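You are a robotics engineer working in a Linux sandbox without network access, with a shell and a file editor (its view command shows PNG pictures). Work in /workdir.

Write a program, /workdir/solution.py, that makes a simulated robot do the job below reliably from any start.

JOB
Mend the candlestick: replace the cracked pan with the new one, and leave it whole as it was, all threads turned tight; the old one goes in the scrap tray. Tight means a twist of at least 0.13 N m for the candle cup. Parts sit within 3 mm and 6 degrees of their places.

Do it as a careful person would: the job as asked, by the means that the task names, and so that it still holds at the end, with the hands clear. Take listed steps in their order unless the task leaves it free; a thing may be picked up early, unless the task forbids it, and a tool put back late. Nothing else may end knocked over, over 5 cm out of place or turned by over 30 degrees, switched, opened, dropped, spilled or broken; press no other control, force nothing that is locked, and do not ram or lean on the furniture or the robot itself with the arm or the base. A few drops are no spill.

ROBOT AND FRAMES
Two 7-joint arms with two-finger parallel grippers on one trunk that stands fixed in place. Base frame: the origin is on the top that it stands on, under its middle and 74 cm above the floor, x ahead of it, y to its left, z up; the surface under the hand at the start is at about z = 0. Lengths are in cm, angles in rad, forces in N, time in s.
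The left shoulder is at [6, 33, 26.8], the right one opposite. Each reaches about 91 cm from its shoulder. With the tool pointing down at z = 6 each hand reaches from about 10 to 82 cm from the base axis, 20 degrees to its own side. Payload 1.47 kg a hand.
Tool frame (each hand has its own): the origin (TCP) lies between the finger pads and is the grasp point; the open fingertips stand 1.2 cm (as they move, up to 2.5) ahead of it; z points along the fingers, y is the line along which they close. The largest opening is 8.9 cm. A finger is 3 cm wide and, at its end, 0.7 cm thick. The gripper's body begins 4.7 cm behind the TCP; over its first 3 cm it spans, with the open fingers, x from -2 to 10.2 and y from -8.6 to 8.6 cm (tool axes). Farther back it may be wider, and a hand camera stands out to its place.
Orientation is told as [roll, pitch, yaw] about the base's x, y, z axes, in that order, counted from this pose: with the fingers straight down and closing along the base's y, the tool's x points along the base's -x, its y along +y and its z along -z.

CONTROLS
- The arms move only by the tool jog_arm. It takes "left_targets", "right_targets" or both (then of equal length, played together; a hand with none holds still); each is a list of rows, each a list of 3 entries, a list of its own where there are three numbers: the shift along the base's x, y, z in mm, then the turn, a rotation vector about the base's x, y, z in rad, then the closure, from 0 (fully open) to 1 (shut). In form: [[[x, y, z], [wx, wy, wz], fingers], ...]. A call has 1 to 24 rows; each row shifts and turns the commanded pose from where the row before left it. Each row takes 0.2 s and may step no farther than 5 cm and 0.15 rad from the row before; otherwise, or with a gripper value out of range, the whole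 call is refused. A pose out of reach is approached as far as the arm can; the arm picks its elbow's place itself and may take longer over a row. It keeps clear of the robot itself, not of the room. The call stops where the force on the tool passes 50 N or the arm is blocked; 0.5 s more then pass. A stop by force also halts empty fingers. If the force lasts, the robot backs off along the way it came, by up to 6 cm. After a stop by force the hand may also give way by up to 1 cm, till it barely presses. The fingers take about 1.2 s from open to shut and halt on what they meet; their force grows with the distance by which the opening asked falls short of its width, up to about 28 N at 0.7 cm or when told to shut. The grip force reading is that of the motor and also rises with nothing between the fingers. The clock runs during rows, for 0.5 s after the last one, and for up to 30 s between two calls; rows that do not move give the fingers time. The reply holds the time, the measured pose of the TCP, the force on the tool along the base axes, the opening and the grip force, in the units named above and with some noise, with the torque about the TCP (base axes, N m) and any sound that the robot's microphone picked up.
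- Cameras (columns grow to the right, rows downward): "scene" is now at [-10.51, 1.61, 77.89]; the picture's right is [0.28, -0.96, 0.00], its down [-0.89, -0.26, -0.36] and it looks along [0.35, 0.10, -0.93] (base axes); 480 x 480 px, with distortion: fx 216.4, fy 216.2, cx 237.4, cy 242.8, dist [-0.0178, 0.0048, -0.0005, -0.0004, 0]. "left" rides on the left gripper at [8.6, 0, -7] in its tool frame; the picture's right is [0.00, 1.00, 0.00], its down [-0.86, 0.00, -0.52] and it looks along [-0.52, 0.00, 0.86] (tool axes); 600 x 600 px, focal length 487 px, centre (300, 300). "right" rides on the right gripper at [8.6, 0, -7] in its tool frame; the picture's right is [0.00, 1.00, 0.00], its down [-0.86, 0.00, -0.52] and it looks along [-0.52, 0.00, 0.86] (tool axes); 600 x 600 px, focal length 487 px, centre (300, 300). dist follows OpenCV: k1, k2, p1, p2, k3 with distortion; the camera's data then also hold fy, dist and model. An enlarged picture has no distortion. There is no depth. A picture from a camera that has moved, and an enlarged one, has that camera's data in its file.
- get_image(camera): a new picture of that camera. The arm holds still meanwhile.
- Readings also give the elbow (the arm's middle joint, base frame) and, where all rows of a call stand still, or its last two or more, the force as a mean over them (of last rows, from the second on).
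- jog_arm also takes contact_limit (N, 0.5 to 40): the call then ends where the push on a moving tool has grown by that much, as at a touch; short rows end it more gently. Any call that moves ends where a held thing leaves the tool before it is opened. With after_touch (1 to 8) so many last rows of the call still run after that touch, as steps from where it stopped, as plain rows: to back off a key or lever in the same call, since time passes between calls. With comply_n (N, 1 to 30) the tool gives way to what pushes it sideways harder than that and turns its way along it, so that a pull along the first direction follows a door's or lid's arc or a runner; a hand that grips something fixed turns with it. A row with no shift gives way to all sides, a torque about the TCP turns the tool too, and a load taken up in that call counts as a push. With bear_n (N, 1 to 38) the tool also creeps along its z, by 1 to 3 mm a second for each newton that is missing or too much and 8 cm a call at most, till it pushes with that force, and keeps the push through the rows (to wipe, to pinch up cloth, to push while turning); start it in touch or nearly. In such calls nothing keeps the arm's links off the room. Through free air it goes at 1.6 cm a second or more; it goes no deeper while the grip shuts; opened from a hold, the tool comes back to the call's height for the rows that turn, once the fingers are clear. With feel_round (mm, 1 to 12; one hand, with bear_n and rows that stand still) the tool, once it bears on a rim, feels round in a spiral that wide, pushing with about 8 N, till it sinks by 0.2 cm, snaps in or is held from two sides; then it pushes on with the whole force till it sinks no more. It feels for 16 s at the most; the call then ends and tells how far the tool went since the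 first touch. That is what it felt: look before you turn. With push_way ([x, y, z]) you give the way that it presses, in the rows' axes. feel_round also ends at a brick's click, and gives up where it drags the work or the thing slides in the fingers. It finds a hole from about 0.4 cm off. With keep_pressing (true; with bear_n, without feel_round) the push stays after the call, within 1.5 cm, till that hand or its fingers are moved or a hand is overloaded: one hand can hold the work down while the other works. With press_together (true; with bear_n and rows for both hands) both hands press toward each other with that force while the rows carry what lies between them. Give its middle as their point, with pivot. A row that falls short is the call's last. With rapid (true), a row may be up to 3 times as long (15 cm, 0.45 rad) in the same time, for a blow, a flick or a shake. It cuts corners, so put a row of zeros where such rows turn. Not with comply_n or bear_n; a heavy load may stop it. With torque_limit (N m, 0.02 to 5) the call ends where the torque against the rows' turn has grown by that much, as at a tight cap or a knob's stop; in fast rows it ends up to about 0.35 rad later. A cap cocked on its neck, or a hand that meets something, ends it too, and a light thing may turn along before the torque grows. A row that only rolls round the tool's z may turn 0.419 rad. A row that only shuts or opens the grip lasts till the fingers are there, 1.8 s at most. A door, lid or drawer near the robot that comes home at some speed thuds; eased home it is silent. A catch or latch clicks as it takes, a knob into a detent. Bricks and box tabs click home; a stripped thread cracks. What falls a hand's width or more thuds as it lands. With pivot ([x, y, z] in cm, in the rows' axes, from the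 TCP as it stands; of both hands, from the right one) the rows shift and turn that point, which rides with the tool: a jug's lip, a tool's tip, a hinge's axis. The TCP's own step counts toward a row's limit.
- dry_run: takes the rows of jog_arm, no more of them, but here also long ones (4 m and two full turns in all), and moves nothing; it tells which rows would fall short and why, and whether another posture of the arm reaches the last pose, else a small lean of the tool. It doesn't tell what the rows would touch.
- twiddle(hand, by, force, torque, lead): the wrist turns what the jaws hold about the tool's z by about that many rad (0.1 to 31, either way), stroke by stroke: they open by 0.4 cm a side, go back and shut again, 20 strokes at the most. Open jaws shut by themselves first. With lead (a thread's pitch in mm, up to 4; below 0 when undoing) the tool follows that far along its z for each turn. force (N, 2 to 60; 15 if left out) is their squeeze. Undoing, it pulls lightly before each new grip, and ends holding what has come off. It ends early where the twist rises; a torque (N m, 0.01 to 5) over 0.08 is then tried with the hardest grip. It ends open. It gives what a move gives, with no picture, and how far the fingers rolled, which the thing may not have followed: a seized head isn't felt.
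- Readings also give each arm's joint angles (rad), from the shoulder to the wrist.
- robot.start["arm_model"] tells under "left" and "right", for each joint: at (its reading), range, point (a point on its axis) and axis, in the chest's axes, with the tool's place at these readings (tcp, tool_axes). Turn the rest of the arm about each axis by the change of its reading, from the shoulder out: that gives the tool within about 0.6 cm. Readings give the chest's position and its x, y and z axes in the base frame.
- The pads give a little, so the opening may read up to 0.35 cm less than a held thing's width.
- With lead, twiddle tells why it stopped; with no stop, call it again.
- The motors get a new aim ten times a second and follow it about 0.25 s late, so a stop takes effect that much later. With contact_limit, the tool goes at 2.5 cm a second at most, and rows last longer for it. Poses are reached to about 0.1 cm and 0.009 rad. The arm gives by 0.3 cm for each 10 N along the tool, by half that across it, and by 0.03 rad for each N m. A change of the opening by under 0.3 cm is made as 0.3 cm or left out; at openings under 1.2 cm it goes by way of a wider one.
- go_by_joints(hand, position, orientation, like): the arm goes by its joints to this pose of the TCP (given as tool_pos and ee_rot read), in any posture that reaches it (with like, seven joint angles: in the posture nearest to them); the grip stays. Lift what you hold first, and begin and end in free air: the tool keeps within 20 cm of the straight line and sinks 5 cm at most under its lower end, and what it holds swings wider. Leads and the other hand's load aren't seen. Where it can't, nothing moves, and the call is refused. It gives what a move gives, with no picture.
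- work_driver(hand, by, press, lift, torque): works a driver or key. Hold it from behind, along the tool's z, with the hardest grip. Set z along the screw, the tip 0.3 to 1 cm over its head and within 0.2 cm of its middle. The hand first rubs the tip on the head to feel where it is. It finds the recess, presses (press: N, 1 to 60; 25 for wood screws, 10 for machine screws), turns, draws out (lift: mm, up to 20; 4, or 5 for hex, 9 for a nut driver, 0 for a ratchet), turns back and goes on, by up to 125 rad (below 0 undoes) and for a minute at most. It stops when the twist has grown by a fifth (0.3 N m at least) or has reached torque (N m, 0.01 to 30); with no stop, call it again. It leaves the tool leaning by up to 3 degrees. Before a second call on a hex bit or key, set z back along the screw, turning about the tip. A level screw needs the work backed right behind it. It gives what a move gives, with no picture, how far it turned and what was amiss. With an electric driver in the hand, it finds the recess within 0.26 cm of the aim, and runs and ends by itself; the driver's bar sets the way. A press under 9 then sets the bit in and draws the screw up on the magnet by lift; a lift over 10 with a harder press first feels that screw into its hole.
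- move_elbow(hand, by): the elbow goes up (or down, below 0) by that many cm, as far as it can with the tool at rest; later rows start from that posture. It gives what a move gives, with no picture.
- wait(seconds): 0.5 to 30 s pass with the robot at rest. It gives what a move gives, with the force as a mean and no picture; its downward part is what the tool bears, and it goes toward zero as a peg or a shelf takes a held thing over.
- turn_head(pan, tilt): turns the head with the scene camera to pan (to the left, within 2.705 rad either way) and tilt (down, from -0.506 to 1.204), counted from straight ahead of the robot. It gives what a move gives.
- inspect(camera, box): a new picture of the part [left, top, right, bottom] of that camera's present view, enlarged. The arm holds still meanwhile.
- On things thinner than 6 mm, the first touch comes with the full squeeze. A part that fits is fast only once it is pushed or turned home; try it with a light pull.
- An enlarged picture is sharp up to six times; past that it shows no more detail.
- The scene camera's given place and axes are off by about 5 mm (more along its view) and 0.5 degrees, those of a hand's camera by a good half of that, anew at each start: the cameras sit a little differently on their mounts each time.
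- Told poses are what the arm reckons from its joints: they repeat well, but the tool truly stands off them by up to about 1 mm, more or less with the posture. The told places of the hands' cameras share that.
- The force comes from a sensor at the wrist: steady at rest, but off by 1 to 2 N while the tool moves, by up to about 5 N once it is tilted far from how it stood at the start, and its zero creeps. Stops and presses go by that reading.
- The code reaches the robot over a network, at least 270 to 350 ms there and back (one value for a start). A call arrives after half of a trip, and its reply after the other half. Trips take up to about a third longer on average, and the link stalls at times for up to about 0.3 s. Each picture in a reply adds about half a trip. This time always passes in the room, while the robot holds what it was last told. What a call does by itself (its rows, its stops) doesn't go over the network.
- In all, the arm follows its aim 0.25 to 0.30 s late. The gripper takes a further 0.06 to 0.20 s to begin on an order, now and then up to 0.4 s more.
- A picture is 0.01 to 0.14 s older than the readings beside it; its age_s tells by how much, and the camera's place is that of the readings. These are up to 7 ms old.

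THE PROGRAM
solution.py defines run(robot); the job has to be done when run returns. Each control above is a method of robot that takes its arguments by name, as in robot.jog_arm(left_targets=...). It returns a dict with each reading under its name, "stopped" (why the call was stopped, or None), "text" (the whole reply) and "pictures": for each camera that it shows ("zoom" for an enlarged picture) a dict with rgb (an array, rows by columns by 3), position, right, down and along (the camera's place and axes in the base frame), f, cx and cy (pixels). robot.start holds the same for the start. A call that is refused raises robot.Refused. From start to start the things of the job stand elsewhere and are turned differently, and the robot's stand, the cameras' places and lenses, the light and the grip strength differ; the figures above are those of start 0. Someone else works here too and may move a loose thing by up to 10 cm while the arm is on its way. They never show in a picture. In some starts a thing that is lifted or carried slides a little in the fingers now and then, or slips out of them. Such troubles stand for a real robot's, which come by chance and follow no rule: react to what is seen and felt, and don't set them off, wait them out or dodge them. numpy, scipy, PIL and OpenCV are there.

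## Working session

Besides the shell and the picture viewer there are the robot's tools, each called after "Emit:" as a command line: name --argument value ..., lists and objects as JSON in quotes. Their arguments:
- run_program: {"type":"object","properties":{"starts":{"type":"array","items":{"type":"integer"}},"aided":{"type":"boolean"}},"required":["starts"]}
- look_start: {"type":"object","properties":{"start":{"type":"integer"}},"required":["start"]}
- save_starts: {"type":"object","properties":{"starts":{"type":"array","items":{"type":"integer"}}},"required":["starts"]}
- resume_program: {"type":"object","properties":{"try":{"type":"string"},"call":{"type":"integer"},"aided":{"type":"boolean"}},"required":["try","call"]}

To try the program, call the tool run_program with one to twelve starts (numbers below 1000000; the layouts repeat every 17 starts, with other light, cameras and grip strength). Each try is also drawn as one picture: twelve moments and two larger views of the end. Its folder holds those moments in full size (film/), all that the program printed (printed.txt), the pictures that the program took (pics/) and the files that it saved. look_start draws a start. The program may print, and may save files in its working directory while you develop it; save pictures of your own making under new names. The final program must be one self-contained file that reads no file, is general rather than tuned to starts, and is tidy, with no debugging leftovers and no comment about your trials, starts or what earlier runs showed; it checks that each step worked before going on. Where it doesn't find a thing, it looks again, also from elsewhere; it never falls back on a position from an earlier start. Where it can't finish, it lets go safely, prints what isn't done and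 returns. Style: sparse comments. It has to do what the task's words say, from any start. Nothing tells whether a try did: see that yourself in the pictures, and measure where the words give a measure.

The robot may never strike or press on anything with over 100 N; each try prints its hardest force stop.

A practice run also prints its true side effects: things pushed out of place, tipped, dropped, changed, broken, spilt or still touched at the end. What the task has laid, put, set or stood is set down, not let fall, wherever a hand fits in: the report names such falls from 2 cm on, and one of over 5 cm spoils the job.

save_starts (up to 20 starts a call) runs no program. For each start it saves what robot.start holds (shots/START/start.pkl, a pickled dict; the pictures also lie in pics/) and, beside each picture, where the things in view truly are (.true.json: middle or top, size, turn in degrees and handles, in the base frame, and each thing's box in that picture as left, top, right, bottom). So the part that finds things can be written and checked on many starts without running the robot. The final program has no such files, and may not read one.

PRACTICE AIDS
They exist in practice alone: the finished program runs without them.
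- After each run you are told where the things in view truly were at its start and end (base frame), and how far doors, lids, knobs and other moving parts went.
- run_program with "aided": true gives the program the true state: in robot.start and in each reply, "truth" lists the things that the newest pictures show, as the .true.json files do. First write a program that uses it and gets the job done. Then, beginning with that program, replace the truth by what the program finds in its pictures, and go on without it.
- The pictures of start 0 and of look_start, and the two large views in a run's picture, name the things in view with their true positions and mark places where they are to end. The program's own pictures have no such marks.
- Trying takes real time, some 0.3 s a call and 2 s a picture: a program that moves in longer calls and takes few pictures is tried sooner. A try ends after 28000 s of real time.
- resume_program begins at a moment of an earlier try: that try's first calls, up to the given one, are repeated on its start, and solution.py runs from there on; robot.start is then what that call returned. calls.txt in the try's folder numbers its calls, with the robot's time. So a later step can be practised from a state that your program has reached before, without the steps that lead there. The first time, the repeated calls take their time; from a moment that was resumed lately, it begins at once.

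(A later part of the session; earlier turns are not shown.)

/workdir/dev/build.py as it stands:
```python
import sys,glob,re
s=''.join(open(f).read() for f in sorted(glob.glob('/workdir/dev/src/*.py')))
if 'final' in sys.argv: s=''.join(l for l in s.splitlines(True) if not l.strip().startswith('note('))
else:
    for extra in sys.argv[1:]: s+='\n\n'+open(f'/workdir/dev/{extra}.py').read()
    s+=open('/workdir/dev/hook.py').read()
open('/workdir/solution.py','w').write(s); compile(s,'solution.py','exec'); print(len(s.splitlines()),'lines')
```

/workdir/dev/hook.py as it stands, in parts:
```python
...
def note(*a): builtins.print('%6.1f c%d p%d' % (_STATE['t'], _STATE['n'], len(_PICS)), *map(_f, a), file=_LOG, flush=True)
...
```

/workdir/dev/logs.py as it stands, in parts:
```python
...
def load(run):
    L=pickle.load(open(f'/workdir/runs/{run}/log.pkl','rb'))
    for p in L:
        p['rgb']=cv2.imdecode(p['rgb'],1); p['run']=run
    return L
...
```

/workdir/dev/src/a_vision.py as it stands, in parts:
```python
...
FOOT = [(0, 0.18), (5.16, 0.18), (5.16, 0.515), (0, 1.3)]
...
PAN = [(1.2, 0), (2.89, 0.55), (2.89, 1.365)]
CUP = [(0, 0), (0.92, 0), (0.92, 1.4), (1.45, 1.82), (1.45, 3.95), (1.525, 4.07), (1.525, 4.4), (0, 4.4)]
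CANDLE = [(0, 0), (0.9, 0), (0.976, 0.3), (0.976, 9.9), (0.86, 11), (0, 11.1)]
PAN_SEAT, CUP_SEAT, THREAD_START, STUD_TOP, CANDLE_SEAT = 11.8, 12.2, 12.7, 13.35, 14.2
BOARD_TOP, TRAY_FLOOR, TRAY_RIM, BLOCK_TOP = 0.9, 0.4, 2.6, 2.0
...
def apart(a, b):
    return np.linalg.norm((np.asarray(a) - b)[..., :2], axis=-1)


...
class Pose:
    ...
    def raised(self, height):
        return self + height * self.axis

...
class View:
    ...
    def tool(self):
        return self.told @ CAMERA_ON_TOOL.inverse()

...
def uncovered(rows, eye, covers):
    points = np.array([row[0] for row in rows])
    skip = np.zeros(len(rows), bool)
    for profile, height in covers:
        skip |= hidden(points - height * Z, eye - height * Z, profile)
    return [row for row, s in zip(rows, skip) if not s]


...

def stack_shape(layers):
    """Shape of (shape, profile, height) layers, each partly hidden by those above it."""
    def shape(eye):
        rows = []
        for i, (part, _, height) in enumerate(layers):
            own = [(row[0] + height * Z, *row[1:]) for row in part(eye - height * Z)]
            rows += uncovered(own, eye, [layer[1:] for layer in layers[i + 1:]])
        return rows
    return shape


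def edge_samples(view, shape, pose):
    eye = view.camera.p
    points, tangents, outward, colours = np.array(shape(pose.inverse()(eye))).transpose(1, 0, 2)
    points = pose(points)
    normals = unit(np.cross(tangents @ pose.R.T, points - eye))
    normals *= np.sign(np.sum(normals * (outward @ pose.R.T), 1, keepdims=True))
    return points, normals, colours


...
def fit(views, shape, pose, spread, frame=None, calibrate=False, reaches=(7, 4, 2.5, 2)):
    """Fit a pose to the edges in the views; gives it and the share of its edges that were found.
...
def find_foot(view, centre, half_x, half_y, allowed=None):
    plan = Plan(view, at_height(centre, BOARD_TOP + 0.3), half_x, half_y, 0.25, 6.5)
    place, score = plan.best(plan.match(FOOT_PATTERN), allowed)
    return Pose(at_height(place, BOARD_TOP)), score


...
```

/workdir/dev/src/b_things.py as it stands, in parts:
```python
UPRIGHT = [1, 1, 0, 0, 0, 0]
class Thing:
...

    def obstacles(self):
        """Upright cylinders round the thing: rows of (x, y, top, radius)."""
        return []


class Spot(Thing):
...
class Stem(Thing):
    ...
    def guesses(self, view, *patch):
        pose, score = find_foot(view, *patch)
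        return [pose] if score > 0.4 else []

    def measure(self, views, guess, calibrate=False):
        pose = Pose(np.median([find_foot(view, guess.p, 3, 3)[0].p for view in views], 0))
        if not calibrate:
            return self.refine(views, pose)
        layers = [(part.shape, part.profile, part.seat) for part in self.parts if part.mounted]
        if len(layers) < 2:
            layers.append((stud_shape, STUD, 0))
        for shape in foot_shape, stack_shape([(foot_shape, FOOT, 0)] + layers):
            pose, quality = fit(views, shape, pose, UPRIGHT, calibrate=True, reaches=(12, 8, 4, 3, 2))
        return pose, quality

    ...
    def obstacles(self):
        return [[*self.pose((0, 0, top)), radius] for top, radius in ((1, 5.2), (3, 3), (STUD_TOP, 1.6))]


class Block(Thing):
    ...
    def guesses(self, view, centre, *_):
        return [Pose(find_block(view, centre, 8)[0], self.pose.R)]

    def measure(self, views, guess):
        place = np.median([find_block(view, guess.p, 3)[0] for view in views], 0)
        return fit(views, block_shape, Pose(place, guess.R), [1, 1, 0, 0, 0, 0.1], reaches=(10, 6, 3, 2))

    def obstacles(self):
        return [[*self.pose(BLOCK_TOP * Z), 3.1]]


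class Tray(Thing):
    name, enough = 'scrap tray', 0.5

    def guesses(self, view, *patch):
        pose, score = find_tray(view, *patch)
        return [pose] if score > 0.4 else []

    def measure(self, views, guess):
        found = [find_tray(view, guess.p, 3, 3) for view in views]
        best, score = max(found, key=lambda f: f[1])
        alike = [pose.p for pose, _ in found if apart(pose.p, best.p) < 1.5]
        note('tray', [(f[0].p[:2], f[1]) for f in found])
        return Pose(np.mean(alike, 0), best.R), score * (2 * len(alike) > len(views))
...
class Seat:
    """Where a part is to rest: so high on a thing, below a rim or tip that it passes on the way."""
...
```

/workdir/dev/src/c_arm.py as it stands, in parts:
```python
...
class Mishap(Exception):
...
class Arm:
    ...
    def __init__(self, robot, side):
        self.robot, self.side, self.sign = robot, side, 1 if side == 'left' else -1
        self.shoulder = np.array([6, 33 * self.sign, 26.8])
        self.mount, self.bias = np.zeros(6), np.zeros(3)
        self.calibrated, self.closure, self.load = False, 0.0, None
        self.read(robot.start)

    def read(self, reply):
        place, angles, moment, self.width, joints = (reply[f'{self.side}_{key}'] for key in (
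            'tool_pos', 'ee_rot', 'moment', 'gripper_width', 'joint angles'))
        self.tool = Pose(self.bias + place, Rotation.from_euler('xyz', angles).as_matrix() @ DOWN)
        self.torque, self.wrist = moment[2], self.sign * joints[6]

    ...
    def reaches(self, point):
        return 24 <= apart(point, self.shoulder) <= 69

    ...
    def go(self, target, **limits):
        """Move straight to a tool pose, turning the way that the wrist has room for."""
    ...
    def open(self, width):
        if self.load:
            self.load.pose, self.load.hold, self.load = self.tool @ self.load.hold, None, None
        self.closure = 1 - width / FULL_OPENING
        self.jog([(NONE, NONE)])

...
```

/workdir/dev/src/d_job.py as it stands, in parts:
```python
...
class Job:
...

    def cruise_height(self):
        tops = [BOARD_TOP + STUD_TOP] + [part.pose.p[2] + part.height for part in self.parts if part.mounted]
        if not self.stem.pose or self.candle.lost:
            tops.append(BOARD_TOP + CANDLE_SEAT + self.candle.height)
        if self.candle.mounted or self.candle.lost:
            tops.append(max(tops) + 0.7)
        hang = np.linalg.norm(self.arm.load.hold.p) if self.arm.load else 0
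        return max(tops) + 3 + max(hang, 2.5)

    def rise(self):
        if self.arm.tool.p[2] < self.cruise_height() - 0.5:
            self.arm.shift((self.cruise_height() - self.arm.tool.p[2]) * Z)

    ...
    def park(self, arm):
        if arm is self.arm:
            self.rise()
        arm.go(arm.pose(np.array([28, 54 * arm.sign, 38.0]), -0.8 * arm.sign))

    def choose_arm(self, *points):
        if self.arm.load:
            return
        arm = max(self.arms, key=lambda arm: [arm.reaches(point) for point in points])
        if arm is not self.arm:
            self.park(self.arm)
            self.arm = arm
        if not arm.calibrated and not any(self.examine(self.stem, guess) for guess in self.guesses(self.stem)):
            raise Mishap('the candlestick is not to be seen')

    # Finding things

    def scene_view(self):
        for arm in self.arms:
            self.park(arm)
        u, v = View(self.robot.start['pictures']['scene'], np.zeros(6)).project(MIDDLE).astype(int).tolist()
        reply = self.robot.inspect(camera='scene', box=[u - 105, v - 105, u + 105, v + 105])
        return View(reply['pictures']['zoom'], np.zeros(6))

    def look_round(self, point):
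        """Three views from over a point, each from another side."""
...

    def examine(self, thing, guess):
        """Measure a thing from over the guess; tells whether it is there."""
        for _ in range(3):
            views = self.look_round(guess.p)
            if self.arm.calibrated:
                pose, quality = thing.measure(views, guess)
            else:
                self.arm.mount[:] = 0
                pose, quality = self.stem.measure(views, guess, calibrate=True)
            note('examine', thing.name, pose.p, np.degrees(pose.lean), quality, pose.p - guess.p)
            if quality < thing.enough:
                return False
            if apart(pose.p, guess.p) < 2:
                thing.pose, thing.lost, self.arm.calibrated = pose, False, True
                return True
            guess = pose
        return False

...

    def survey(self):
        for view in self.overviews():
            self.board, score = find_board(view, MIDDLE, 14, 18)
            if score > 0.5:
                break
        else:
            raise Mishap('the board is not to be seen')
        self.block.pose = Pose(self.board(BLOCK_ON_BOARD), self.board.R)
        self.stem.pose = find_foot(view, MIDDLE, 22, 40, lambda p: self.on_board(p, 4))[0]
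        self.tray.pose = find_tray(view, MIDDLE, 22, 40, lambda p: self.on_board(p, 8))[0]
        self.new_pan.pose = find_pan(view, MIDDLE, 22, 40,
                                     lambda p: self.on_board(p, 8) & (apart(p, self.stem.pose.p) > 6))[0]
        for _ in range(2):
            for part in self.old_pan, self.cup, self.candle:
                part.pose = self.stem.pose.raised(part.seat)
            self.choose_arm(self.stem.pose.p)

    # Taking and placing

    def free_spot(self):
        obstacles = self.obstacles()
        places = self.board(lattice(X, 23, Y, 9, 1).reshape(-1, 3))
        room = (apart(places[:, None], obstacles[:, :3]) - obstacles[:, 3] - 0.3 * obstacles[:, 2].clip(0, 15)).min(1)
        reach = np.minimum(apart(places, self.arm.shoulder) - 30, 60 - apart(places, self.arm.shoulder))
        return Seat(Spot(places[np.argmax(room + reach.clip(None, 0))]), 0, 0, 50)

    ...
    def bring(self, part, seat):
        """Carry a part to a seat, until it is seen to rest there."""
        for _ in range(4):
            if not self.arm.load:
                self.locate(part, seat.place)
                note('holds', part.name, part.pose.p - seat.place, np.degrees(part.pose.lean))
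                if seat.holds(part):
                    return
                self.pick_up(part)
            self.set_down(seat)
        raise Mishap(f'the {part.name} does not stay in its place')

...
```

```bash
cd /workdir; cat $(ls -d runs/* | tail -1)/log.txt | cut -c1-200
```

```text
   0.0 c0 p0 STEP survey
  21.9 c9 p4 examine candlestick [20.34  3.6   0.9 ] 0.000 0.730 [ 1.34 -0.4   0.  ]
  21.9 c9 p4 STEP take_candle_out
  28.5 c15 p7 examine candle [20.37  3.55 15.1 ] 0.154 0.717 [ 0.03 -0.05 -0.  ]
  34.9 c21 p10 examine candle [20.32  3.59 15.07] 0.166 0.717 [-0.05  0.04 -0.03]
  34.9 c21 p10 holds candle [-11.87 -22.69  14.17] 0.166
  34.9 c21 p10 room 3.000 0.000
  42.3 c25 p11 reach candle [ 0.05 -0.08  0.14] 0.785 [-0.03 -0.02 -0.03]
  46.1 c27 p12 reach candle [ 0.07 -0.06  0.09] 0.646 [0.01 0.01 0.02]
  55.7 c33 p13 held candle [ 0.07 -0.07  8.32] 0.281 0.545 1.920
  64.0 c39 p16 examine wooden block [32.78 25.35  0.9 ] 0.000 0.773 [ 0.59 -0.93  0.  ]
  64.0 c40 p17 held candle [ 0.07 -0.07  8.24] 0.232 0.572 1.920
  64.0 c40 p17 room 2.880 -0.599
  75.9 c43 p18 held candle [ 0.08 -0.06  8.3 ] 0.119 0.742 1.920
  75.9 c43 p18 aim wooden block [0. 0. 0.] 1
  84.5 c48 p20 lowered candle True 0.060 [-0.    0.1   0.06]
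  94.9 c56 p23 examine candle [32.83 25.43  0.89] 0.312 0.806 [ 0.05 -0.02 -0.07]
  94.9 c56 p23 holds candle [ 0.05  0.08 -0.01] 0.312
  94.9 c56 p23 STEP take_cup_off
 103.0 c62 p26 examine candle cup [20.36  3.6  13.09] 0.115 0.749 [ 0.02 -0.01 -0.01]
 114.5 c66 p27 reach candle cup [0.05 0.06 0.05] 0.710 [-0.02 -0.03 -0.06]
 119.1 c70 p29 cup [ 0.01  0.02 12.19] 0.181 0.778 0.000
 129.5 c77 p31 cup [-0.01  0.01 12.24] 0.155 0.724 -0.010
 140.1 c84 p33 cup [-0.05  0.01 12.3 ] 0.379 0.733 -0.010
 150.6 c91 p35 cup [-0.03 -0.   12.37] 0.297 0.760 -0.010
 160.8 c98 p37 cup [-0.05  0.   12.43] 0.374 0.783 0.000
 171.1 c105 p39 cup [-0.05 -0.   12.51] 0.410 0.747 -0.010
 181.5 c112 p41 cup [-0.05 -0.01 12.55] 0.401 0.685 0.000
 191.8 c119 p43 cup [-0.07 -0.   12.63] 0.504 0.760 -0.010
 202.0 c126 p45 cup [-0.01 -0.02 12.68] 0.488 0.757 -0.010
 213.9 c133 p46 held candle cup [ 0.   -0.    4.14] 0.176 0.643 2.960
 213.9 c134 p47 held candle cup [0.   0.   4.14] 0.180 0.664 2.960
 213.9 c134 p47 room 2.572 -2.000
 226.9 c137 p48 held candle cup [-0.02 -0.    4.15] 0.354 0.660 2.960
 226.9 c137 p48 aim board [0. 0. 0.] 1
 232.9 c142 p50 lowered candle cup True -0.072 [ 0.02  0.01 -0.07]
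 242.1 c150 p53 examine candle cup [34.64 11.07  0.92] 0.251 0.689 [-0.05 -0.12  0.09]
 242.1 c150 p53 holds candle cup [-0.03 -0.11  0.02] 0.251
 242.1 c150 p53 STEP scrap_old_pan
 249.2 c156 p56 examine cracked pan [20.34  3.6  12.68] 0.083 0.770 [-0.   -0.   -0.02]
 249.2 c156 p56 holds cracked pan [-1.06 15.8  11.38] 0.083
 249.2 c156 p56 room 3.000 0.000
 257.6 c160 p57 reach cracked pan [-0.03  0.1  -0.1 ] 0.668 [-0.    0.06 -0.07]
 267.6 c166 p58 held cracked pan [-0.09 -0.    2.46] 0.685 0.718 5.700
 275.8 c172 p61 tray (([ 22.4 -12.2] 0.741) ([ 22.4 -12.4] 0.648) ([ 22.  -12.4] 0.707))
 275.8 c172 p61 examine scrap tray [ 22.27 -12.33   0.9 ] 0.000 0.741 [ 0.87 -0.13  0.  ]
 275.8 c173 p62 held cracked pan [-0.11 -0.01  2.45] 0.266 0.902 5.700
 275.8 c173 p62 room 0.861 0.599
 287.3 c176 p63 held cracked pan [-0.12  0.01  2.47] 0.529 0.750 5.700
 287.3 c176 p63 aim scrap tray [0. 0. 0.] 1
 293.3 c181 p65 lowered cracked pan True -0.099 [ 0.03  0.01 -0.1 ]
 303.8 c189 p68 examine cracked pan [ 22.29 -12.38   1.28] 0.547 0.753 [-0.   -0.06  0.08]
 303.8 c189 p68 holds cracked pan [ 0.03 -0.05 -0.02] 0.547
 303.8 c189 p68 STEP fit_new_pan
 321.1 c196 p71 examine candlestick [20.38  3.42  0.9 ] 0.000 0.643 [ 0.04 -0.18  0.  ]
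 329.6 c202 p74 examine new pan [24.79 31.02  0.91] 1.346 0.569 [ 0.89 -0.38  0.01]
 329.6 c202 p74 holds new pan [  4.42  27.6  -11.79] 1.346
 329.6 c202 p74 room 2.880 0.600
 341.1 c206 p75 reach new pan [-0.07  0.15  0.12] 0.788 [ 0.07 -0.03 -0.13]
 343.7 c208 p76 reach new pan [-0.06  0.18  0.12] 0.758 [-0.01  0.05  0.01]
 354.1 c214 p77 held new pan [0.26 0.04 2.21] 0.572 0.750 5.700
 361.6 c220 p80 stud [ 0.04  0.02 -0.  ] 0.062
 361.6 c220 p80 examine candlestick [20.42  3.44  0.9 ] 0.000 0.755 [ 0.04  0.01 -0.  ]
 361.6 c221 p81 held new pan [0.27 0.04 2.22] 1.190 0.780 5.700
 361.6 c221 p81 room 3.000 -0.001
 367.1 c224 p82 held new pan [0.27 0.04 2.23] 0.444 0.768 5.700
 367.1 c224 p82 stud [-0.02  0.02 -0.  ] 0.048
 367.1 c224 p82 aim candlestick [ 0.02 -0.    0.  ] 0.670
 374.4 c229 p84 lowered new pan True 0.165 [-0.02  0.08  0.16]
 391.4 c238 p87 examine new pan [20.31  3.5  12.69] 0.098 0.757 [-0.11 -0.01 -0.17]
 391.4 c238 p87 holds new pan [-0.13  0.07 -0.01] 0.098
 391.4 c238 p87 STEP screw_cup_on
 400.0 c244 p90 examine candle cup [34.63 11.05  0.9 ] 0.234 0.705 [-0.   -0.02 -0.02]
 400.0 c244 p90 holds candle cup [ 14.19   7.62 -12.7 ] 0.234
 400.0 c244 p90 room 2.596 -2.000
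 408.7 c248 p91 reach candle cup [0.01 0.07 0.  ] 0.756 [-0.04  0.02 -0.03]
 411.6 c250 p92 reach candle cup [ 0.01  0.1  -0.03] 0.824 [-0.    0.01  0.07]
 421.5 c256 p93 held candle cup [-0.1  -0.01  4.11] 0.185 0.684 2.960
 428.5 c262 p96 stud [0.01 0.03 0.  ] 0.651
 428.5 c262 p96 examine candlestick [20.33  3.58  0.9 ] 0.000 0.751 [-0.11  0.14  0.  ]
 428.5 c263 p97 held candle cup [-0.06 -0.01  4.09] 0.551 0.651 2.920
 428.5 c263 p97 room 3.000 0.000
 433.9 c266 p98 held candle cup [-0.08 -0.    4.09] 0.127 0.640 2.890
 433.9 c266 p98 stud [-0.02  0.07  0.  ] 0.767
 433.9 c266 p98 aim candlestick [-0.03  0.03  0.  ] 0.792
 440.5 c271 p100 lowered candle cup True -0.012 [ 0.    0.02 -0.01]
 451.1 c279 p103 examine candle cup [20.35  3.58 13.6 ] 0.434 0.734 [ 0.04 -0.05  0.01]
 451.1 c279 p103 holds candle cup [ 0.04 -0.03  0.  ] 0.434
 457.3 c283 p104 reach candle cup [-0.08  0.01  0.  ] 0.823 [-0.05  0.07 -0.02]
 461.9 c287 p106 cup [-0.02 -0.   12.7 ] 0.401 0.739 -0.010
 476.9 c294 p108 cup [-0.01 -0.   12.64] 0.459 0.780 0.000
 491.7 c301 p110 cup [-0.04  0.01 12.57] 0.439 0.752 0.000
 505.1 c308 p112 cup [-0.07 -0.01 12.52] 0.372 0.679 0.000
 520.0 c315 p114 cup [-0.07 -0.02 12.46] 0.452 0.767 0.000
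 535.0 c322 p116 cup [-0.05  0.02 12.38] 0.361 0.733 0.000
 548.1 c329 p118 cup [-0.07 -0.01 12.31] 0.366 0.755 -0.010
 561.5 c336 p120 cup [-0.05  0.01 12.26] 0.175 0.707 -0.010
 572.8 c341 p120 tighten 0.010 2.960
 574.4 c342 p120 tighten 0.040 2.960
 576.0 c343 p120 tighten 0.090 2.960
 577.7 c344 p120 tighten 0.070 2.920
 579.3 c345 p120 tighten 0.110 2.920
 581.0 c346 p120 tighten 0.100 2.920
 582.6 c347 p120 tighten 0.130 2.920
 584.2 c348 p120 tighten 0.160 2.890
 585.9 c349 p120 tighten 0.160 2.890
 587.5 c350 p120 tighten 0.190 2.890
 589.1 c351 p120 tighten 0.210 2.890
 590.8 c352 p120 tighten 0.220 2.890
 592.5 c353 p120 tighten 0.340 2.890
 594.9 c355 p120 STEP put_candle_in
 603.8 c362 p123 examine candle [32.86 25.36  0.93] 0.446 0.730 [ 0.02 -0.07  0.04]
 603.8 c362 p123 holds candle [ 12.59  21.74 -14.23] 0.446
 603.8 c362 p123 room 2.880 -0.600
 613.5 c366 p124 reach candle [-0.01  0.01  0.15] 0.785 [-0.07  0.06  0.08]
 617.4 c368 p125 reach candle [0.02 0.03 0.05] 0.582 [ 0.03 -0.03 -0.05]
 627.7 c374 p126 held candle [ 0.01 -0.02  8.26] 0.609 0.697 1.920
 636.6 c380 p129 examine candle cup [20.31  3.54 13.13] 0.267 0.546 [ 0.05 -0.08 -0.03]
 636.6 c381 p130 held candle [ 0.03 -0.02  8.28] 0.640 0.604 1.920
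 636.6 c381 p130 room 3.000 -0.000
 642.0 c384 p131 held candle [ 0.03 -0.01  8.3 ] 0.178 0.697 1.920
 642.0 c384 p131 aim candle cup [0.02 0.   0.08] 0.594
 650.1 c389 p133 lowered candle True 0.172 [-0.04 -0.    0.17]
 661.2 c397 p136 examine candle [20.3   3.64 15.08] 0.007 0.684 [ 0.02  0.09 -0.22]
 661.2 c397 p136 holds candle [-0.02  0.09 -0.05] 0.007
 661.2 c397 p136 PRINT The candlestick is mended.
 665.5 c398 p136 END cpu 10.173
```

```bash
cd /workdir; python - <<'EOF'
s=open('dev/src/b_things.py').read()
a=s.index("    def measure(self, views, guess, calibrate=False):"); b=s.index("    def obstacles(self):\n        return [[*self.pose((0, 0, top))")
s=s[:a]+'''    def measure(self, views, guess):
        return self.refine(views, Pose(np.median([find_foot(view, guess.p, 3, 3)[0].p for view in views], 0)))

    def calibrate(self, views, guess):
        """Measure the whole candlestick together with how the camera sits on its hand."""
        views[0].mount[:] = 0
        pose = Pose(np.median([find_foot(view, guess.p, 3, 3)[0].p for view in views], 0))
        for shape in foot_shape, candlestick_shape:
            pose, quality = fit(views, shape, pose, UPRIGHT, calibrate=True, reaches=(12, 8, 4, 3, 2))
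        return pose, quality

    def refine(self, views, pose):
        pose, quality = fit(views, foot_shape, pose, UPRIGHT)
        if sum(part.mounted for part in self.parts) == 1:
            by_stud, seen = fit(views, stud_shape, pose, np.multiply(UPRIGHT, 0.1), reaches=(5, 3, 2))
            note('stud', by_stud.p - pose.p, seen)
            pose = by_stud if seen > 0.3 else pose
        return pose, quality

'''+s[b:]
s+='''

class Aside(Seat):
    """A place to keep a part meanwhile; anywhere off the stem will do."""

    def holds(self, part):
        return not part.mounted
'''
open('dev/src/b_things.py','w').write(s)

s=open('dev/src/a_vision.py').read()
a=s.index('def stack_shape('); b=s.index('def edge_samples')
s=s[:a]+'''def candlestick_shape(eye):
    layers = [(foot_shape, FOOT, 0), (pan_shape, PAN, PAN_SEAT), (cup_shape, CUP, CUP_SEAT),
              (candle_shape, CANDLE, CANDLE_SEAT)]
    rows = []
    for i, (shape, _, height) in enumerate(layers):
        own = [(row[0] + height * Z, *row[1:]) for row in shape(eye - height * Z)]
        rows += uncovered(own, eye, [layer[1:] for layer in layers[i + 1:]])
    return rows


'''+s[b:]
open('dev/src/a_vision.py','w').write(s)

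s=open('dev/src/c_arm.py').read()
s=s.replace("self.calibrated, self.closure, self.load = False, 0.0, None","self.closure, self.load = 0.0, None")
open('dev/src/c_arm.py','w').write(s)

s=open('dev/src/d_job.py').read()
a=s.index("    def choose_arm("); b=s.index("    # Finding things")
s=s[:a]+'''    def use(self, arm):
        if arm is not self.arm and not self.arm.load:
            self.park(self.arm)
            self.arm = arm

'''+s[b:]
a=s.index("    def examine("); b=s.index("    def survey(")
s=s[:a]+'''    def examine(self, thing, guess, measure):
        """Measure a thing from over the guess; tells whether it is there."""
        for _ in range(3):
            pose, quality = measure(self.look_round(guess.p), guess)
            note('examine', thing.name, pose.p, np.degrees(pose.lean), quality, pose.p - guess.p)
            if quality < thing.enough:
                return False
            if apart(pose.p, guess.p) < 2:
                thing.pose, thing.lost = pose, False
                return True
            guess = pose
        return False

    def locate(self, thing, *bound_for):
        for guess in self.guesses(thing):
            self.use(max(self.arms, key=lambda arm: [arm.reaches(point) for point in (guess.p, *bound_for)]))
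            if self.examine(thing, guess, thing.measure):
                return
        raise Mishap(f'the {thing.name} is not to be seen')

'''+s[b:]
a=s.index("        for _ in range(2):\n            for part in self.old_pan"); b=s.index("    # Taking and placing")
s=s[:a]+'''        for arm in reversed(self.arms):
            self.use(arm)
            if not any(self.examine(self.stem, guess, self.stem.calibrate) for guess in self.guesses(self.stem)):
                raise Mishap('the candlestick is not to be seen')
        for part in self.old_pan, self.cup, self.candle:
            part.pose = self.stem.pose.raised(part.seat)

'''+s[b:]
a=s.index("    def cruise_height("); b=s.index("    def rise(")
s=s[:a]+'''    def cruise_height(self):
        if self.candle.mounted or self.candle.lost or not self.candle.pose:
            top = CANDLE_SEAT + self.candle.height + 0.7
        else:
            top = THREAD_START + self.cup.height if self.cup.mounted or self.cup.lost else STUD_TOP
        hang = np.linalg.norm(self.arm.load.hold.p) if self.arm.load else 0
        return BOARD_TOP + top + 3 + max(hang, 2.5)

'''+s[b:]
s=s.replace("return Seat(Spot(places","return Aside(Spot(places")
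s=s.replace('''        if not self.arm.load:
            self.locate(self.candle, self.block.pose.p)
            if not self.candle.mounted:
                return
        self.bring(self.candle, Seat(self.block, 0, BLOCK_TOP, 0.6))''','''        self.bring(self.candle, Aside(self.block, 0, BLOCK_TOP, 0.6))''')
s=s.replace('''        if arm is self.arm:
            self.rise()
        arm.go(arm.pose(np.array([28, 54 * arm.sign, 38.0]), -0.8 * arm.sign))''','''        rest = arm.pose(np.array([28, 54 * arm.sign, 38.0]), -0.8 * arm.sign)
        if apart(arm.tool.p, rest.p) > 1:
            if arm is self.arm:
                self.rise()
            arm.go(rest)''')
open('dev/src/d_job.py','w').write(s)
EOF
python dev/build.py
```

```text
1108 lines
```

Emit:
run_program --starts '[101,102,103,104,105,106,107,108,109,110,111,112]'

```text
start 101: the program ran to its end; ended at 662 s after 397 calls; force stops 0; side effects: none; picture: runs/017_start101/film.png
truly, at the start (base frame, cm): candlestick stem middle [31.8, -7.6, 7.6], turned -46.0 degrees; new pan middle [19.7, 11.0, 1.6], turned -56.0 degrees; red candle middle [31.8, -7.6, 21.0], turned -46.0 degrees; candle cup middle [31.8, -7.6, 15.3], turned -46.0 degrees; cracked pan middle [31.8, -7.6, 13.4], turned -46.0 degrees; scrap tray top [26.5, -30.6, 1.3], turned -93.0 degrees; mirror leaflet middle [62.9, -7.0, 81.3], turned -90.0 degrees; scrap tray middle [26.5, -30.6, 2.2], turned -93.0 degrees
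truly, at the end (base frame, cm): candlestick stem middle [31.6, -7.7, 7.6], turned -50.0 degrees; new pan middle [31.6, -7.7, 13.4], turned -59.0 degrees; red candle middle [31.6, -7.7, 21.0], turned -46.0 degrees; candle cup middle [31.6, -7.7, 15.3], turned 46.0 degrees; cracked pan middle [26.5, -30.7, 2.0], turned -20.0 degrees; scrap tray top [26.5, -30.6, 1.3], turned -93.0 degrees; scrap tray middle [26.5, -30.6, 2.2], turned -93.0 degrees
657 The candlestick is mended.

start 102: the program ran to its end; ended at 676 s after 395 calls; force stops 0; side effects: none; picture: runs/017_start102/film.png
truly, at the start (base frame, cm): candlestick stem middle [20.4, 3.6, 7.6], turned -83.0 degrees; new pan middle [24.7, 31.3, 1.6], turned -53.0 degrees; red candle middle [20.4, 3.6, 21.0], turned -83.0 degrees; candle cup middle [20.4, 3.6, 15.3], turned -83.0 degrees; cracked pan middle [20.4, 3.6, 13.4], turned -83.0 degrees; scrap tray top [22.4, -12.4, 1.3], turned -91.0 degrees; candlestick leaflet middle [52.5, 0.5, 13.3], turned -88.0 degrees
truly, at the end (base frame, cm): candlestick stem middle [20.4, 3.6, 7.6], turned -84.0 degrees; new pan middle [20.4, 3.7, 13.4], turned -94.0 degrees; red candle middle [20.4, 3.7, 21.0], turned -83.0 degrees; candle cup middle [20.4, 3.6, 15.3], turned 14.0 degrees; cracked pan middle [22.3, -12.4, 2.0], turned -49.0 degrees; scrap tray top [22.4, -12.4, 1.3], turned -91.0 degrees
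670 The candlestick is mended.

start 103: the program ran to its end; ended at 674 s after 395 calls; force stops 0; side effects: none; picture: runs/017_start103/film.png
truly, at the start (base frame, cm): candlestick stem middle [36.2, -4.1, 7.6], turned -112.0 degrees; new pan middle [31.3, 9.4, 1.6], turned 134.0 degrees; red candle middle [36.2, -4.1, 21.0], turned -112.0 degrees; candle cup middle [36.2, -4.1, 15.3], turned -112.0 degrees; cracked pan middle [36.2, -4.1, 13.4], turned -112.0 degrees; scrap tray top [19.3, -12.6, 1.3], turned 179.0 degrees; candlestick leaflet middle [60.3, -15.9, 13.3], turned -88.0 degrees; candlestick project board middle [31.7, -9.8, 1.5], turned -94.0 degrees; scrap tray middle [19.3, -12.6, 2.2], turned 179.0 degrees
truly, at the end (base frame, cm): candlestick stem middle [36.0, -4.2, 7.6], turned -115.0 degrees; new pan middle [36.1, -4.2, 13.4], turned -130.0 degrees; red candle middle [36.0, -4.2, 21.0], turned -112.0 degrees; candle cup middle [36.0, -4.2, 15.3], turned -19.0 degrees; cracked pan middle [19.2, -12.4, 2.0], turned -152.0 degrees; scrap tray top [19.3, -12.6, 1.3], turned 179.0 degrees
669 The candlestick is mended.

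start 104: the program ran to its end; ended at 556 s after 341 calls; force stops 0; side effects: pressed on window side with the arm or base; picture: runs/017_start104/film.png
truly, at the start (base frame, cm): candlestick stem middle [23.9, -2.6, 7.6], turned -127.0 degrees; new pan middle [29.7, 16.8, 1.6], turned -167.0 degrees; red candle middle [23.9, -2.6, 21.0], turned -127.0 degrees; candle cup middle [23.9, -2.6, 15.3], turned -127.0 degrees; cracked pan middle [23.9, -2.6, 13.4], turned -127.0 degrees; scrap tray top [25.3, -23.5, 1.3], turned -92.0 degrees; scrap tray middle [25.3, -23.5, 2.2], turned -92.0 degrees; candlestick project board middle [29.8, -5.6, 1.5], turned -92.0 degrees; candlestick leaflet middle [59.0, 0.8, 13.3], turned -86.0 degrees
truly, at the end (base frame, cm): candlestick stem middle [23.9, -2.6, 7.6], turned -127.0 degrees; new pan middle [23.9, -2.6, 13.4], turned -170.0 degrees; red candle middle [36.3, 14.2, 6.8], turned -116.0 degrees; candle cup middle [37.5, -19.7, 3.1], turned 106.0 degrees; cracked pan middle [25.4, -23.7, 2.0], turned -95.0 degrees; scrap tray top [25.3, -23.5, 1.3], turned -92.0 degrees
398 the candle cup has moved; trying again
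443 the candle cup is not to be seen; trying again
489 the candle cup is not to be seen; trying again
508 the hand met something on its way; trying again
530 the hand met something on its way; trying again
554 Stopped: the hand met something on its way. Not done: screw cup on, put candle in
Traceback (most recent call last):
  File "solution.py", line 1104, in run
    try: _run(_Robot(robot))
         ~~~~^^^^^^^^^^^^^^^
  File "solution.py", line 1073, in run
    Job(robot).mend()
    ~~~~~~~~~~~~~~~^^
  File "solution.py", line 1069, in mend
    self.park(self.arm)
    ~~~~~~~~~^^^^^^^^^^
  File "solution.py", line 767, in park
    arm.go(rest)
    ~~~~~~^^^^^^
  File "solution.py", line 662, in go
    raise Mishap('the hand met something on its way')
<run_path>.Mishap: the hand met something on its way

start 105: the program ran to its end; ended at 689 s after 403 calls; force stops 0; side effects: none; picture: runs/017_start105/film.png
truly, at the start (base frame, cm): candlestick stem middle [26.1, 0.7, 7.6], turned -90.0 degrees; new pan middle [24.9, 20.3, 1.6], turned -100.0 degrees; red candle middle [26.1, 0.7, 21.0], turned -90.0 degrees; candle cup middle [26.1, 0.7, 15.3], turned -90.0 degrees; cracked pan middle [26.1, 0.7, 13.4], turned -90.0 degrees; scrap tray top [23.7, -21.5, 1.3], turned -100.0 degrees; scrap tray middle [23.7, -21.5, 2.2], turned -100.0 degrees; candlestick project board middle [30.8, -4.5, 1.5], turned -100.0 degrees
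truly, at the end (base frame, cm): candlestick stem middle [26.2, 0.7, 7.6], turned -91.0 degrees; new pan middle [26.2, 0.7, 13.4], turned -113.0 degrees; red candle middle [26.2, 0.8, 21.0], turned -95.0 degrees; candle cup middle [26.2, 0.7, 15.3], turned -170.0 degrees; cracked pan middle [23.6, -21.6, 2.0], turned -75.0 degrees; scrap tray top [23.7, -21.5, 1.3], turned -100.0 degrees
685 The candlestick is mended.

start 106: the program ran to its end; ended at 747 s after 456 calls; force stops 0; side effects: none; picture: runs/017_start106/film.png
truly, at the start (base frame, cm): candlestick stem middle [37.6, 1.2, 7.6], turned -128.0 degrees; new pan middle [21.3, 11.2, 1.6], turned 78.0 degrees; red candle middle [37.6, 1.2, 21.0], turned -128.0 degrees; candle cup middle [37.6, 1.2, 15.3], turned -128.0 degrees; cracked pan middle [37.6, 1.2, 13.4], turned -128.0 degrees; scrap tray top [27.9, -16.1, 1.3], turned -89.0 degrees; scrap tray middle [27.9, -16.1, 2.2], turned -89.0 degrees; candlestick leaflet middle [57.9, -2.3, 13.3], turned -90.0 degrees; candlestick project board middle [31.7, 2.0, 1.5], turned -89.0 degrees; mirror leaflet middle [62.9, 3.0, 81.3], turned -90.0 degrees
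truly, at the end (base frame, cm): candlestick stem middle [37.6, 1.0, 7.6], turned -134.0 degrees; new pan middle [37.7, 1.0, 13.4], turned 162.0 degrees; red candle middle [37.6, 0.9, 21.0], turned -124.0 degrees; candle cup middle [37.6, 1.0, 15.3], turned -33.0 degrees; cracked pan middle [27.8, -16.1, 2.0], turned -109.0 degrees; scrap tray top [28.0, -16.1, 1.3], turned -89.0 degrees
239 the candle cup has moved; trying again
742 The candlestick is mended.

start 107: the program ran to its end; ended at 667 s after 406 calls; force stops 0; side effects: none; picture: runs/017_start107/film.png
truly, at the start (base frame, cm): candlestick stem middle [35.2, 8.9, 7.6], turned -104.0 degrees; new pan middle [23.3, 9.2, 1.6], turned 153.0 degrees; red candle middle [35.2, 8.9, 21.0], turned -104.0 degrees; candle cup middle [35.2, 8.9, 15.3], turned -104.0 degrees; cracked pan middle [35.2, 8.9, 13.4], turned -104.0 degrees; scrap tray top [27.8, -11.3, 1.3], turned -91.0 degrees; scrap tray middle [27.8, -11.3, 2.2], turned -91.0 degrees; candlestick leaflet middle [58.4, 0.5, 13.3], turned -89.0 degrees; candlestick project board middle [32.2, 6.6, 1.5], turned -91.0 degrees
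truly, at the end (base frame, cm): candlestick stem middle [35.2, 8.9, 7.6], turned -103.0 degrees; new pan middle [35.2, 9.0, 13.4], turned -101.0 degrees; red candle middle [38.5, 26.6, 6.8], turned -93.0 degrees; candle cup middle [38.5, -8.4, 3.1], turned -87.0 degrees; cracked pan middle [27.6, -11.2, 2.0], turned -100.0 degrees; scrap tray top [27.8, -11.3, 1.3], turned -91.0 degrees
422 the candle cup has moved; trying again
470 the candle cup is not to be seen; trying again
518 the candle cup is not to be seen; trying again
567 the candle cup is not to be seen; trying again
613 the candle cup is not to be seen; trying again
661 Stopped: the candle cup is not to be seen. Not done: screw cup on, put candle in

start 108: the program ran to its end; ended at 630 s after 382 calls; force stops 0; side effects: none; picture: runs/017_start108/film.png
truly, at the start (base frame, cm): candlestick stem middle [30.6, 6.6, 7.6], turned -105.0 degrees; new pan middle [24.1, 28.5, 1.6], turned 147.0 degrees; red candle middle [30.6, 6.6, 21.0], turned -105.0 degrees; candle cup middle [30.6, 6.6, 15.3], turned -105.0 degrees; cracked pan middle [30.6, 6.6, 13.4], turned -105.0 degrees; scrap tray top [23.5, -7.2, 1.3], turned -100.0 degrees; candlestick leaflet middle [61.9, 1.6, 13.3], turned -90.0 degrees; candlestick project board middle [30.5, 9.9, 1.5], turned -100.0 degrees
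truly, at the end (base frame, cm): candlestick stem middle [30.5, 6.5, 7.6], turned -107.0 degrees; new pan middle [30.6, 6.5, 13.4], turned 130.0 degrees; red candle middle [30.5, 6.6, 21.0], turned -106.0 degrees; candle cup middle [30.5, 6.5, 15.3], turned -127.0 degrees; cracked pan middle [23.4, -7.1, 2.0], turned -90.0 degrees; scrap tray top [23.5, -7.2, 1.3], turned -100.0 degrees
624 The candlestick is mended.

start 109: the program ran to its end; ended at 680 s after 390 calls; force stops 0; side effects: none; picture: runs/017_start109/film.png
truly, at the start (base frame, cm): candlestick stem middle [29.1, 3.5, 7.6], turned -94.0 degrees; new pan middle [15.8, 5.7, 1.6], turned 80.0 degrees; red candle middle [29.1, 3.5, 21.0], turned -94.0 degrees; candle cup middle [29.1, 3.5, 15.3], turned -94.0 degrees; cracked pan middle [29.1, 3.5, 13.4], turned -94.0 degrees; scrap tray top [22.0, -11.0, 1.3], turned -94.0 degrees; mirror leaflet middle [57.9, 8.0, 81.3], turned -90.0 degrees; candlestick leaflet middle [55.9, 3.5, 13.3], turned -87.0 degrees
truly, at the end (base frame, cm): candlestick stem middle [29.1, 3.4, 7.6], turned -95.0 degrees; new pan middle [29.1, 3.4, 13.4], turned 92.0 degrees; red candle middle [29.1, 3.4, 21.0], turned -88.0 degrees; candle cup middle [29.1, 3.4, 15.3], turned 4.0 degrees; cracked pan middle [21.7, -11.0, 2.0], turned -80.0 degrees; scrap tray top [22.0, -11.0, 1.3], turned -94.0 degrees
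675 The candlestick is mended.

start 110: the program ran to its end; ended at 946 s after 642 calls; force stops 0; side effects: none; picture: runs/017_start110/film.png
truly, at the start (base frame, cm): candlestick stem middle [25.1, -8.6, 7.6], turned -94.0 degrees; new pan middle [25.9, 18.8, 1.6], turned -17.0 degrees; red candle middle [25.1, -8.6, 21.0], turned -94.0 degrees; candle cup middle [25.1, -8.6, 15.3], turned -94.0 degrees; cracked pan middle [25.1, -8.6, 13.4], turned -94.0 degrees; scrap tray top [21.7, -22.0, 1.3], turned -93.0 degrees; candlestick leaflet middle [56.7, -1.8, 13.3], turned -89.0 degrees; candlestick project board middle [26.7, -4.2, 1.5], turned -93.0 degrees; scrap tray middle [21.7, -22.0, 2.2], turned -93.0 degrees
truly, at the end (base frame, cm): candlestick stem middle [25.3, -8.7, 7.6], turned -97.0 degrees; new pan middle [25.3, -8.7, 13.4], turned -106.0 degrees; red candle middle [25.3, -8.7, 21.0], turned -100.0 degrees; candle cup middle [25.3, -8.7, 15.3], turned 168.0 degrees; cracked pan middle [21.4, -22.0, 2.0], turned -63.0 degrees; scrap tray top [21.7, -22.0, 1.3], turned -93.0 degrees
754 the candle does not go into its place; trying again
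878 the candle does not go into its place; trying again
940 The candlestick is mended.

start 111: the program ran to its end; ended at 368 s after 212 calls; force stops 0; side effects: none; picture: runs/017_start111/film.png
truly, at the start (base frame, cm): candlestick stem middle [24.3, 2.3, 7.6], turned -81.0 degrees; new pan middle [20.3, 19.0, 1.6], turned 36.0 degrees; red candle middle [24.3, 2.3, 21.0], turned -81.0 degrees; candle cup middle [24.3, 2.3, 15.3], turned -81.0 degrees; cracked pan middle [24.3, 2.3, 13.4], turned -81.0 degrees; scrap tray top [21.3, -20.1, 1.3], turned -92.0 degrees; candlestick leaflet middle [52.2, -2.8, 13.3], turned -91.0 degrees; scrap tray middle [21.3, -20.1, 2.2], turned -92.0 degrees; candlestick project board middle [26.0, -2.3, 1.5], turned -92.0 degrees
truly, at the end (base frame, cm): candlestick stem middle [24.3, 2.3, 7.6], turned -81.0 degrees; new pan middle [20.3, 19.0, 1.6], turned 36.0 degrees; red candle middle [32.6, 17.5, 6.8], turned -76.0 degrees; candle cup middle [34.2, -8.8, 3.1], turned -52.0 degrees; cracked pan middle [21.2, -20.3, 2.0], turned -55.0 degrees; scrap tray top [21.3, -20.1, 1.3], turned -92.0 degrees
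346 the right hand fell short of its aim; trying again
349 the right hand fell short of its aim; trying again
353 the right hand fell short of its aim; trying again
356 the right hand fell short of its aim; trying again
359 the right hand fell short of its aim; trying again
363 Stopped: the right hand fell short of its aim. Not done: fit new pan, screw cup on, put candle in

start 112: the program ran to its end; ended at 679 s after 393 calls; force stops 0; side effects: none; picture: runs/017_start112/film.png
truly, at the start (base frame, cm): candlestick stem middle [33.8, 6.1, 7.6], turned -47.0 degrees; new pan middle [18.7, 1.6, 1.5], turned -37.0 degrees; red candle middle [33.8, 6.1, 21.0], turned -47.0 degrees; candle cup middle [33.8, 6.1, 15.3], turned -47.0 degrees; cracked pan middle [33.8, 6.1, 13.4], turned -47.0 degrees; scrap tray top [27.1, -15.5, 1.3], turned -93.0 degrees; candlestick leaflet middle [58.7, 13.2, 13.3], turned -87.0 degrees; scrap tray middle [27.1, -15.5, 2.2], turned -93.0 degrees; candlestick project board middle [32.0, 2.3, 1.5], turned -93.0 degrees
truly, at the end (base frame, cm): candlestick stem middle [33.8, 6.1, 7.6], turned -48.0 degrees; new pan middle [33.8, 6.0, 13.4], turned -75.0 degrees; red candle middle [33.9, 6.1, 21.0], turned -47.0 degrees; candle cup middle [33.8, 6.1, 15.3], turned -125.0 degrees; cracked pan middle [27.1, -15.4, 2.0], turned -35.0 degrees; scrap tray top [27.1, -15.5, 1.3], turned -93.0 degrees
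674 The candlestick is mended.
```

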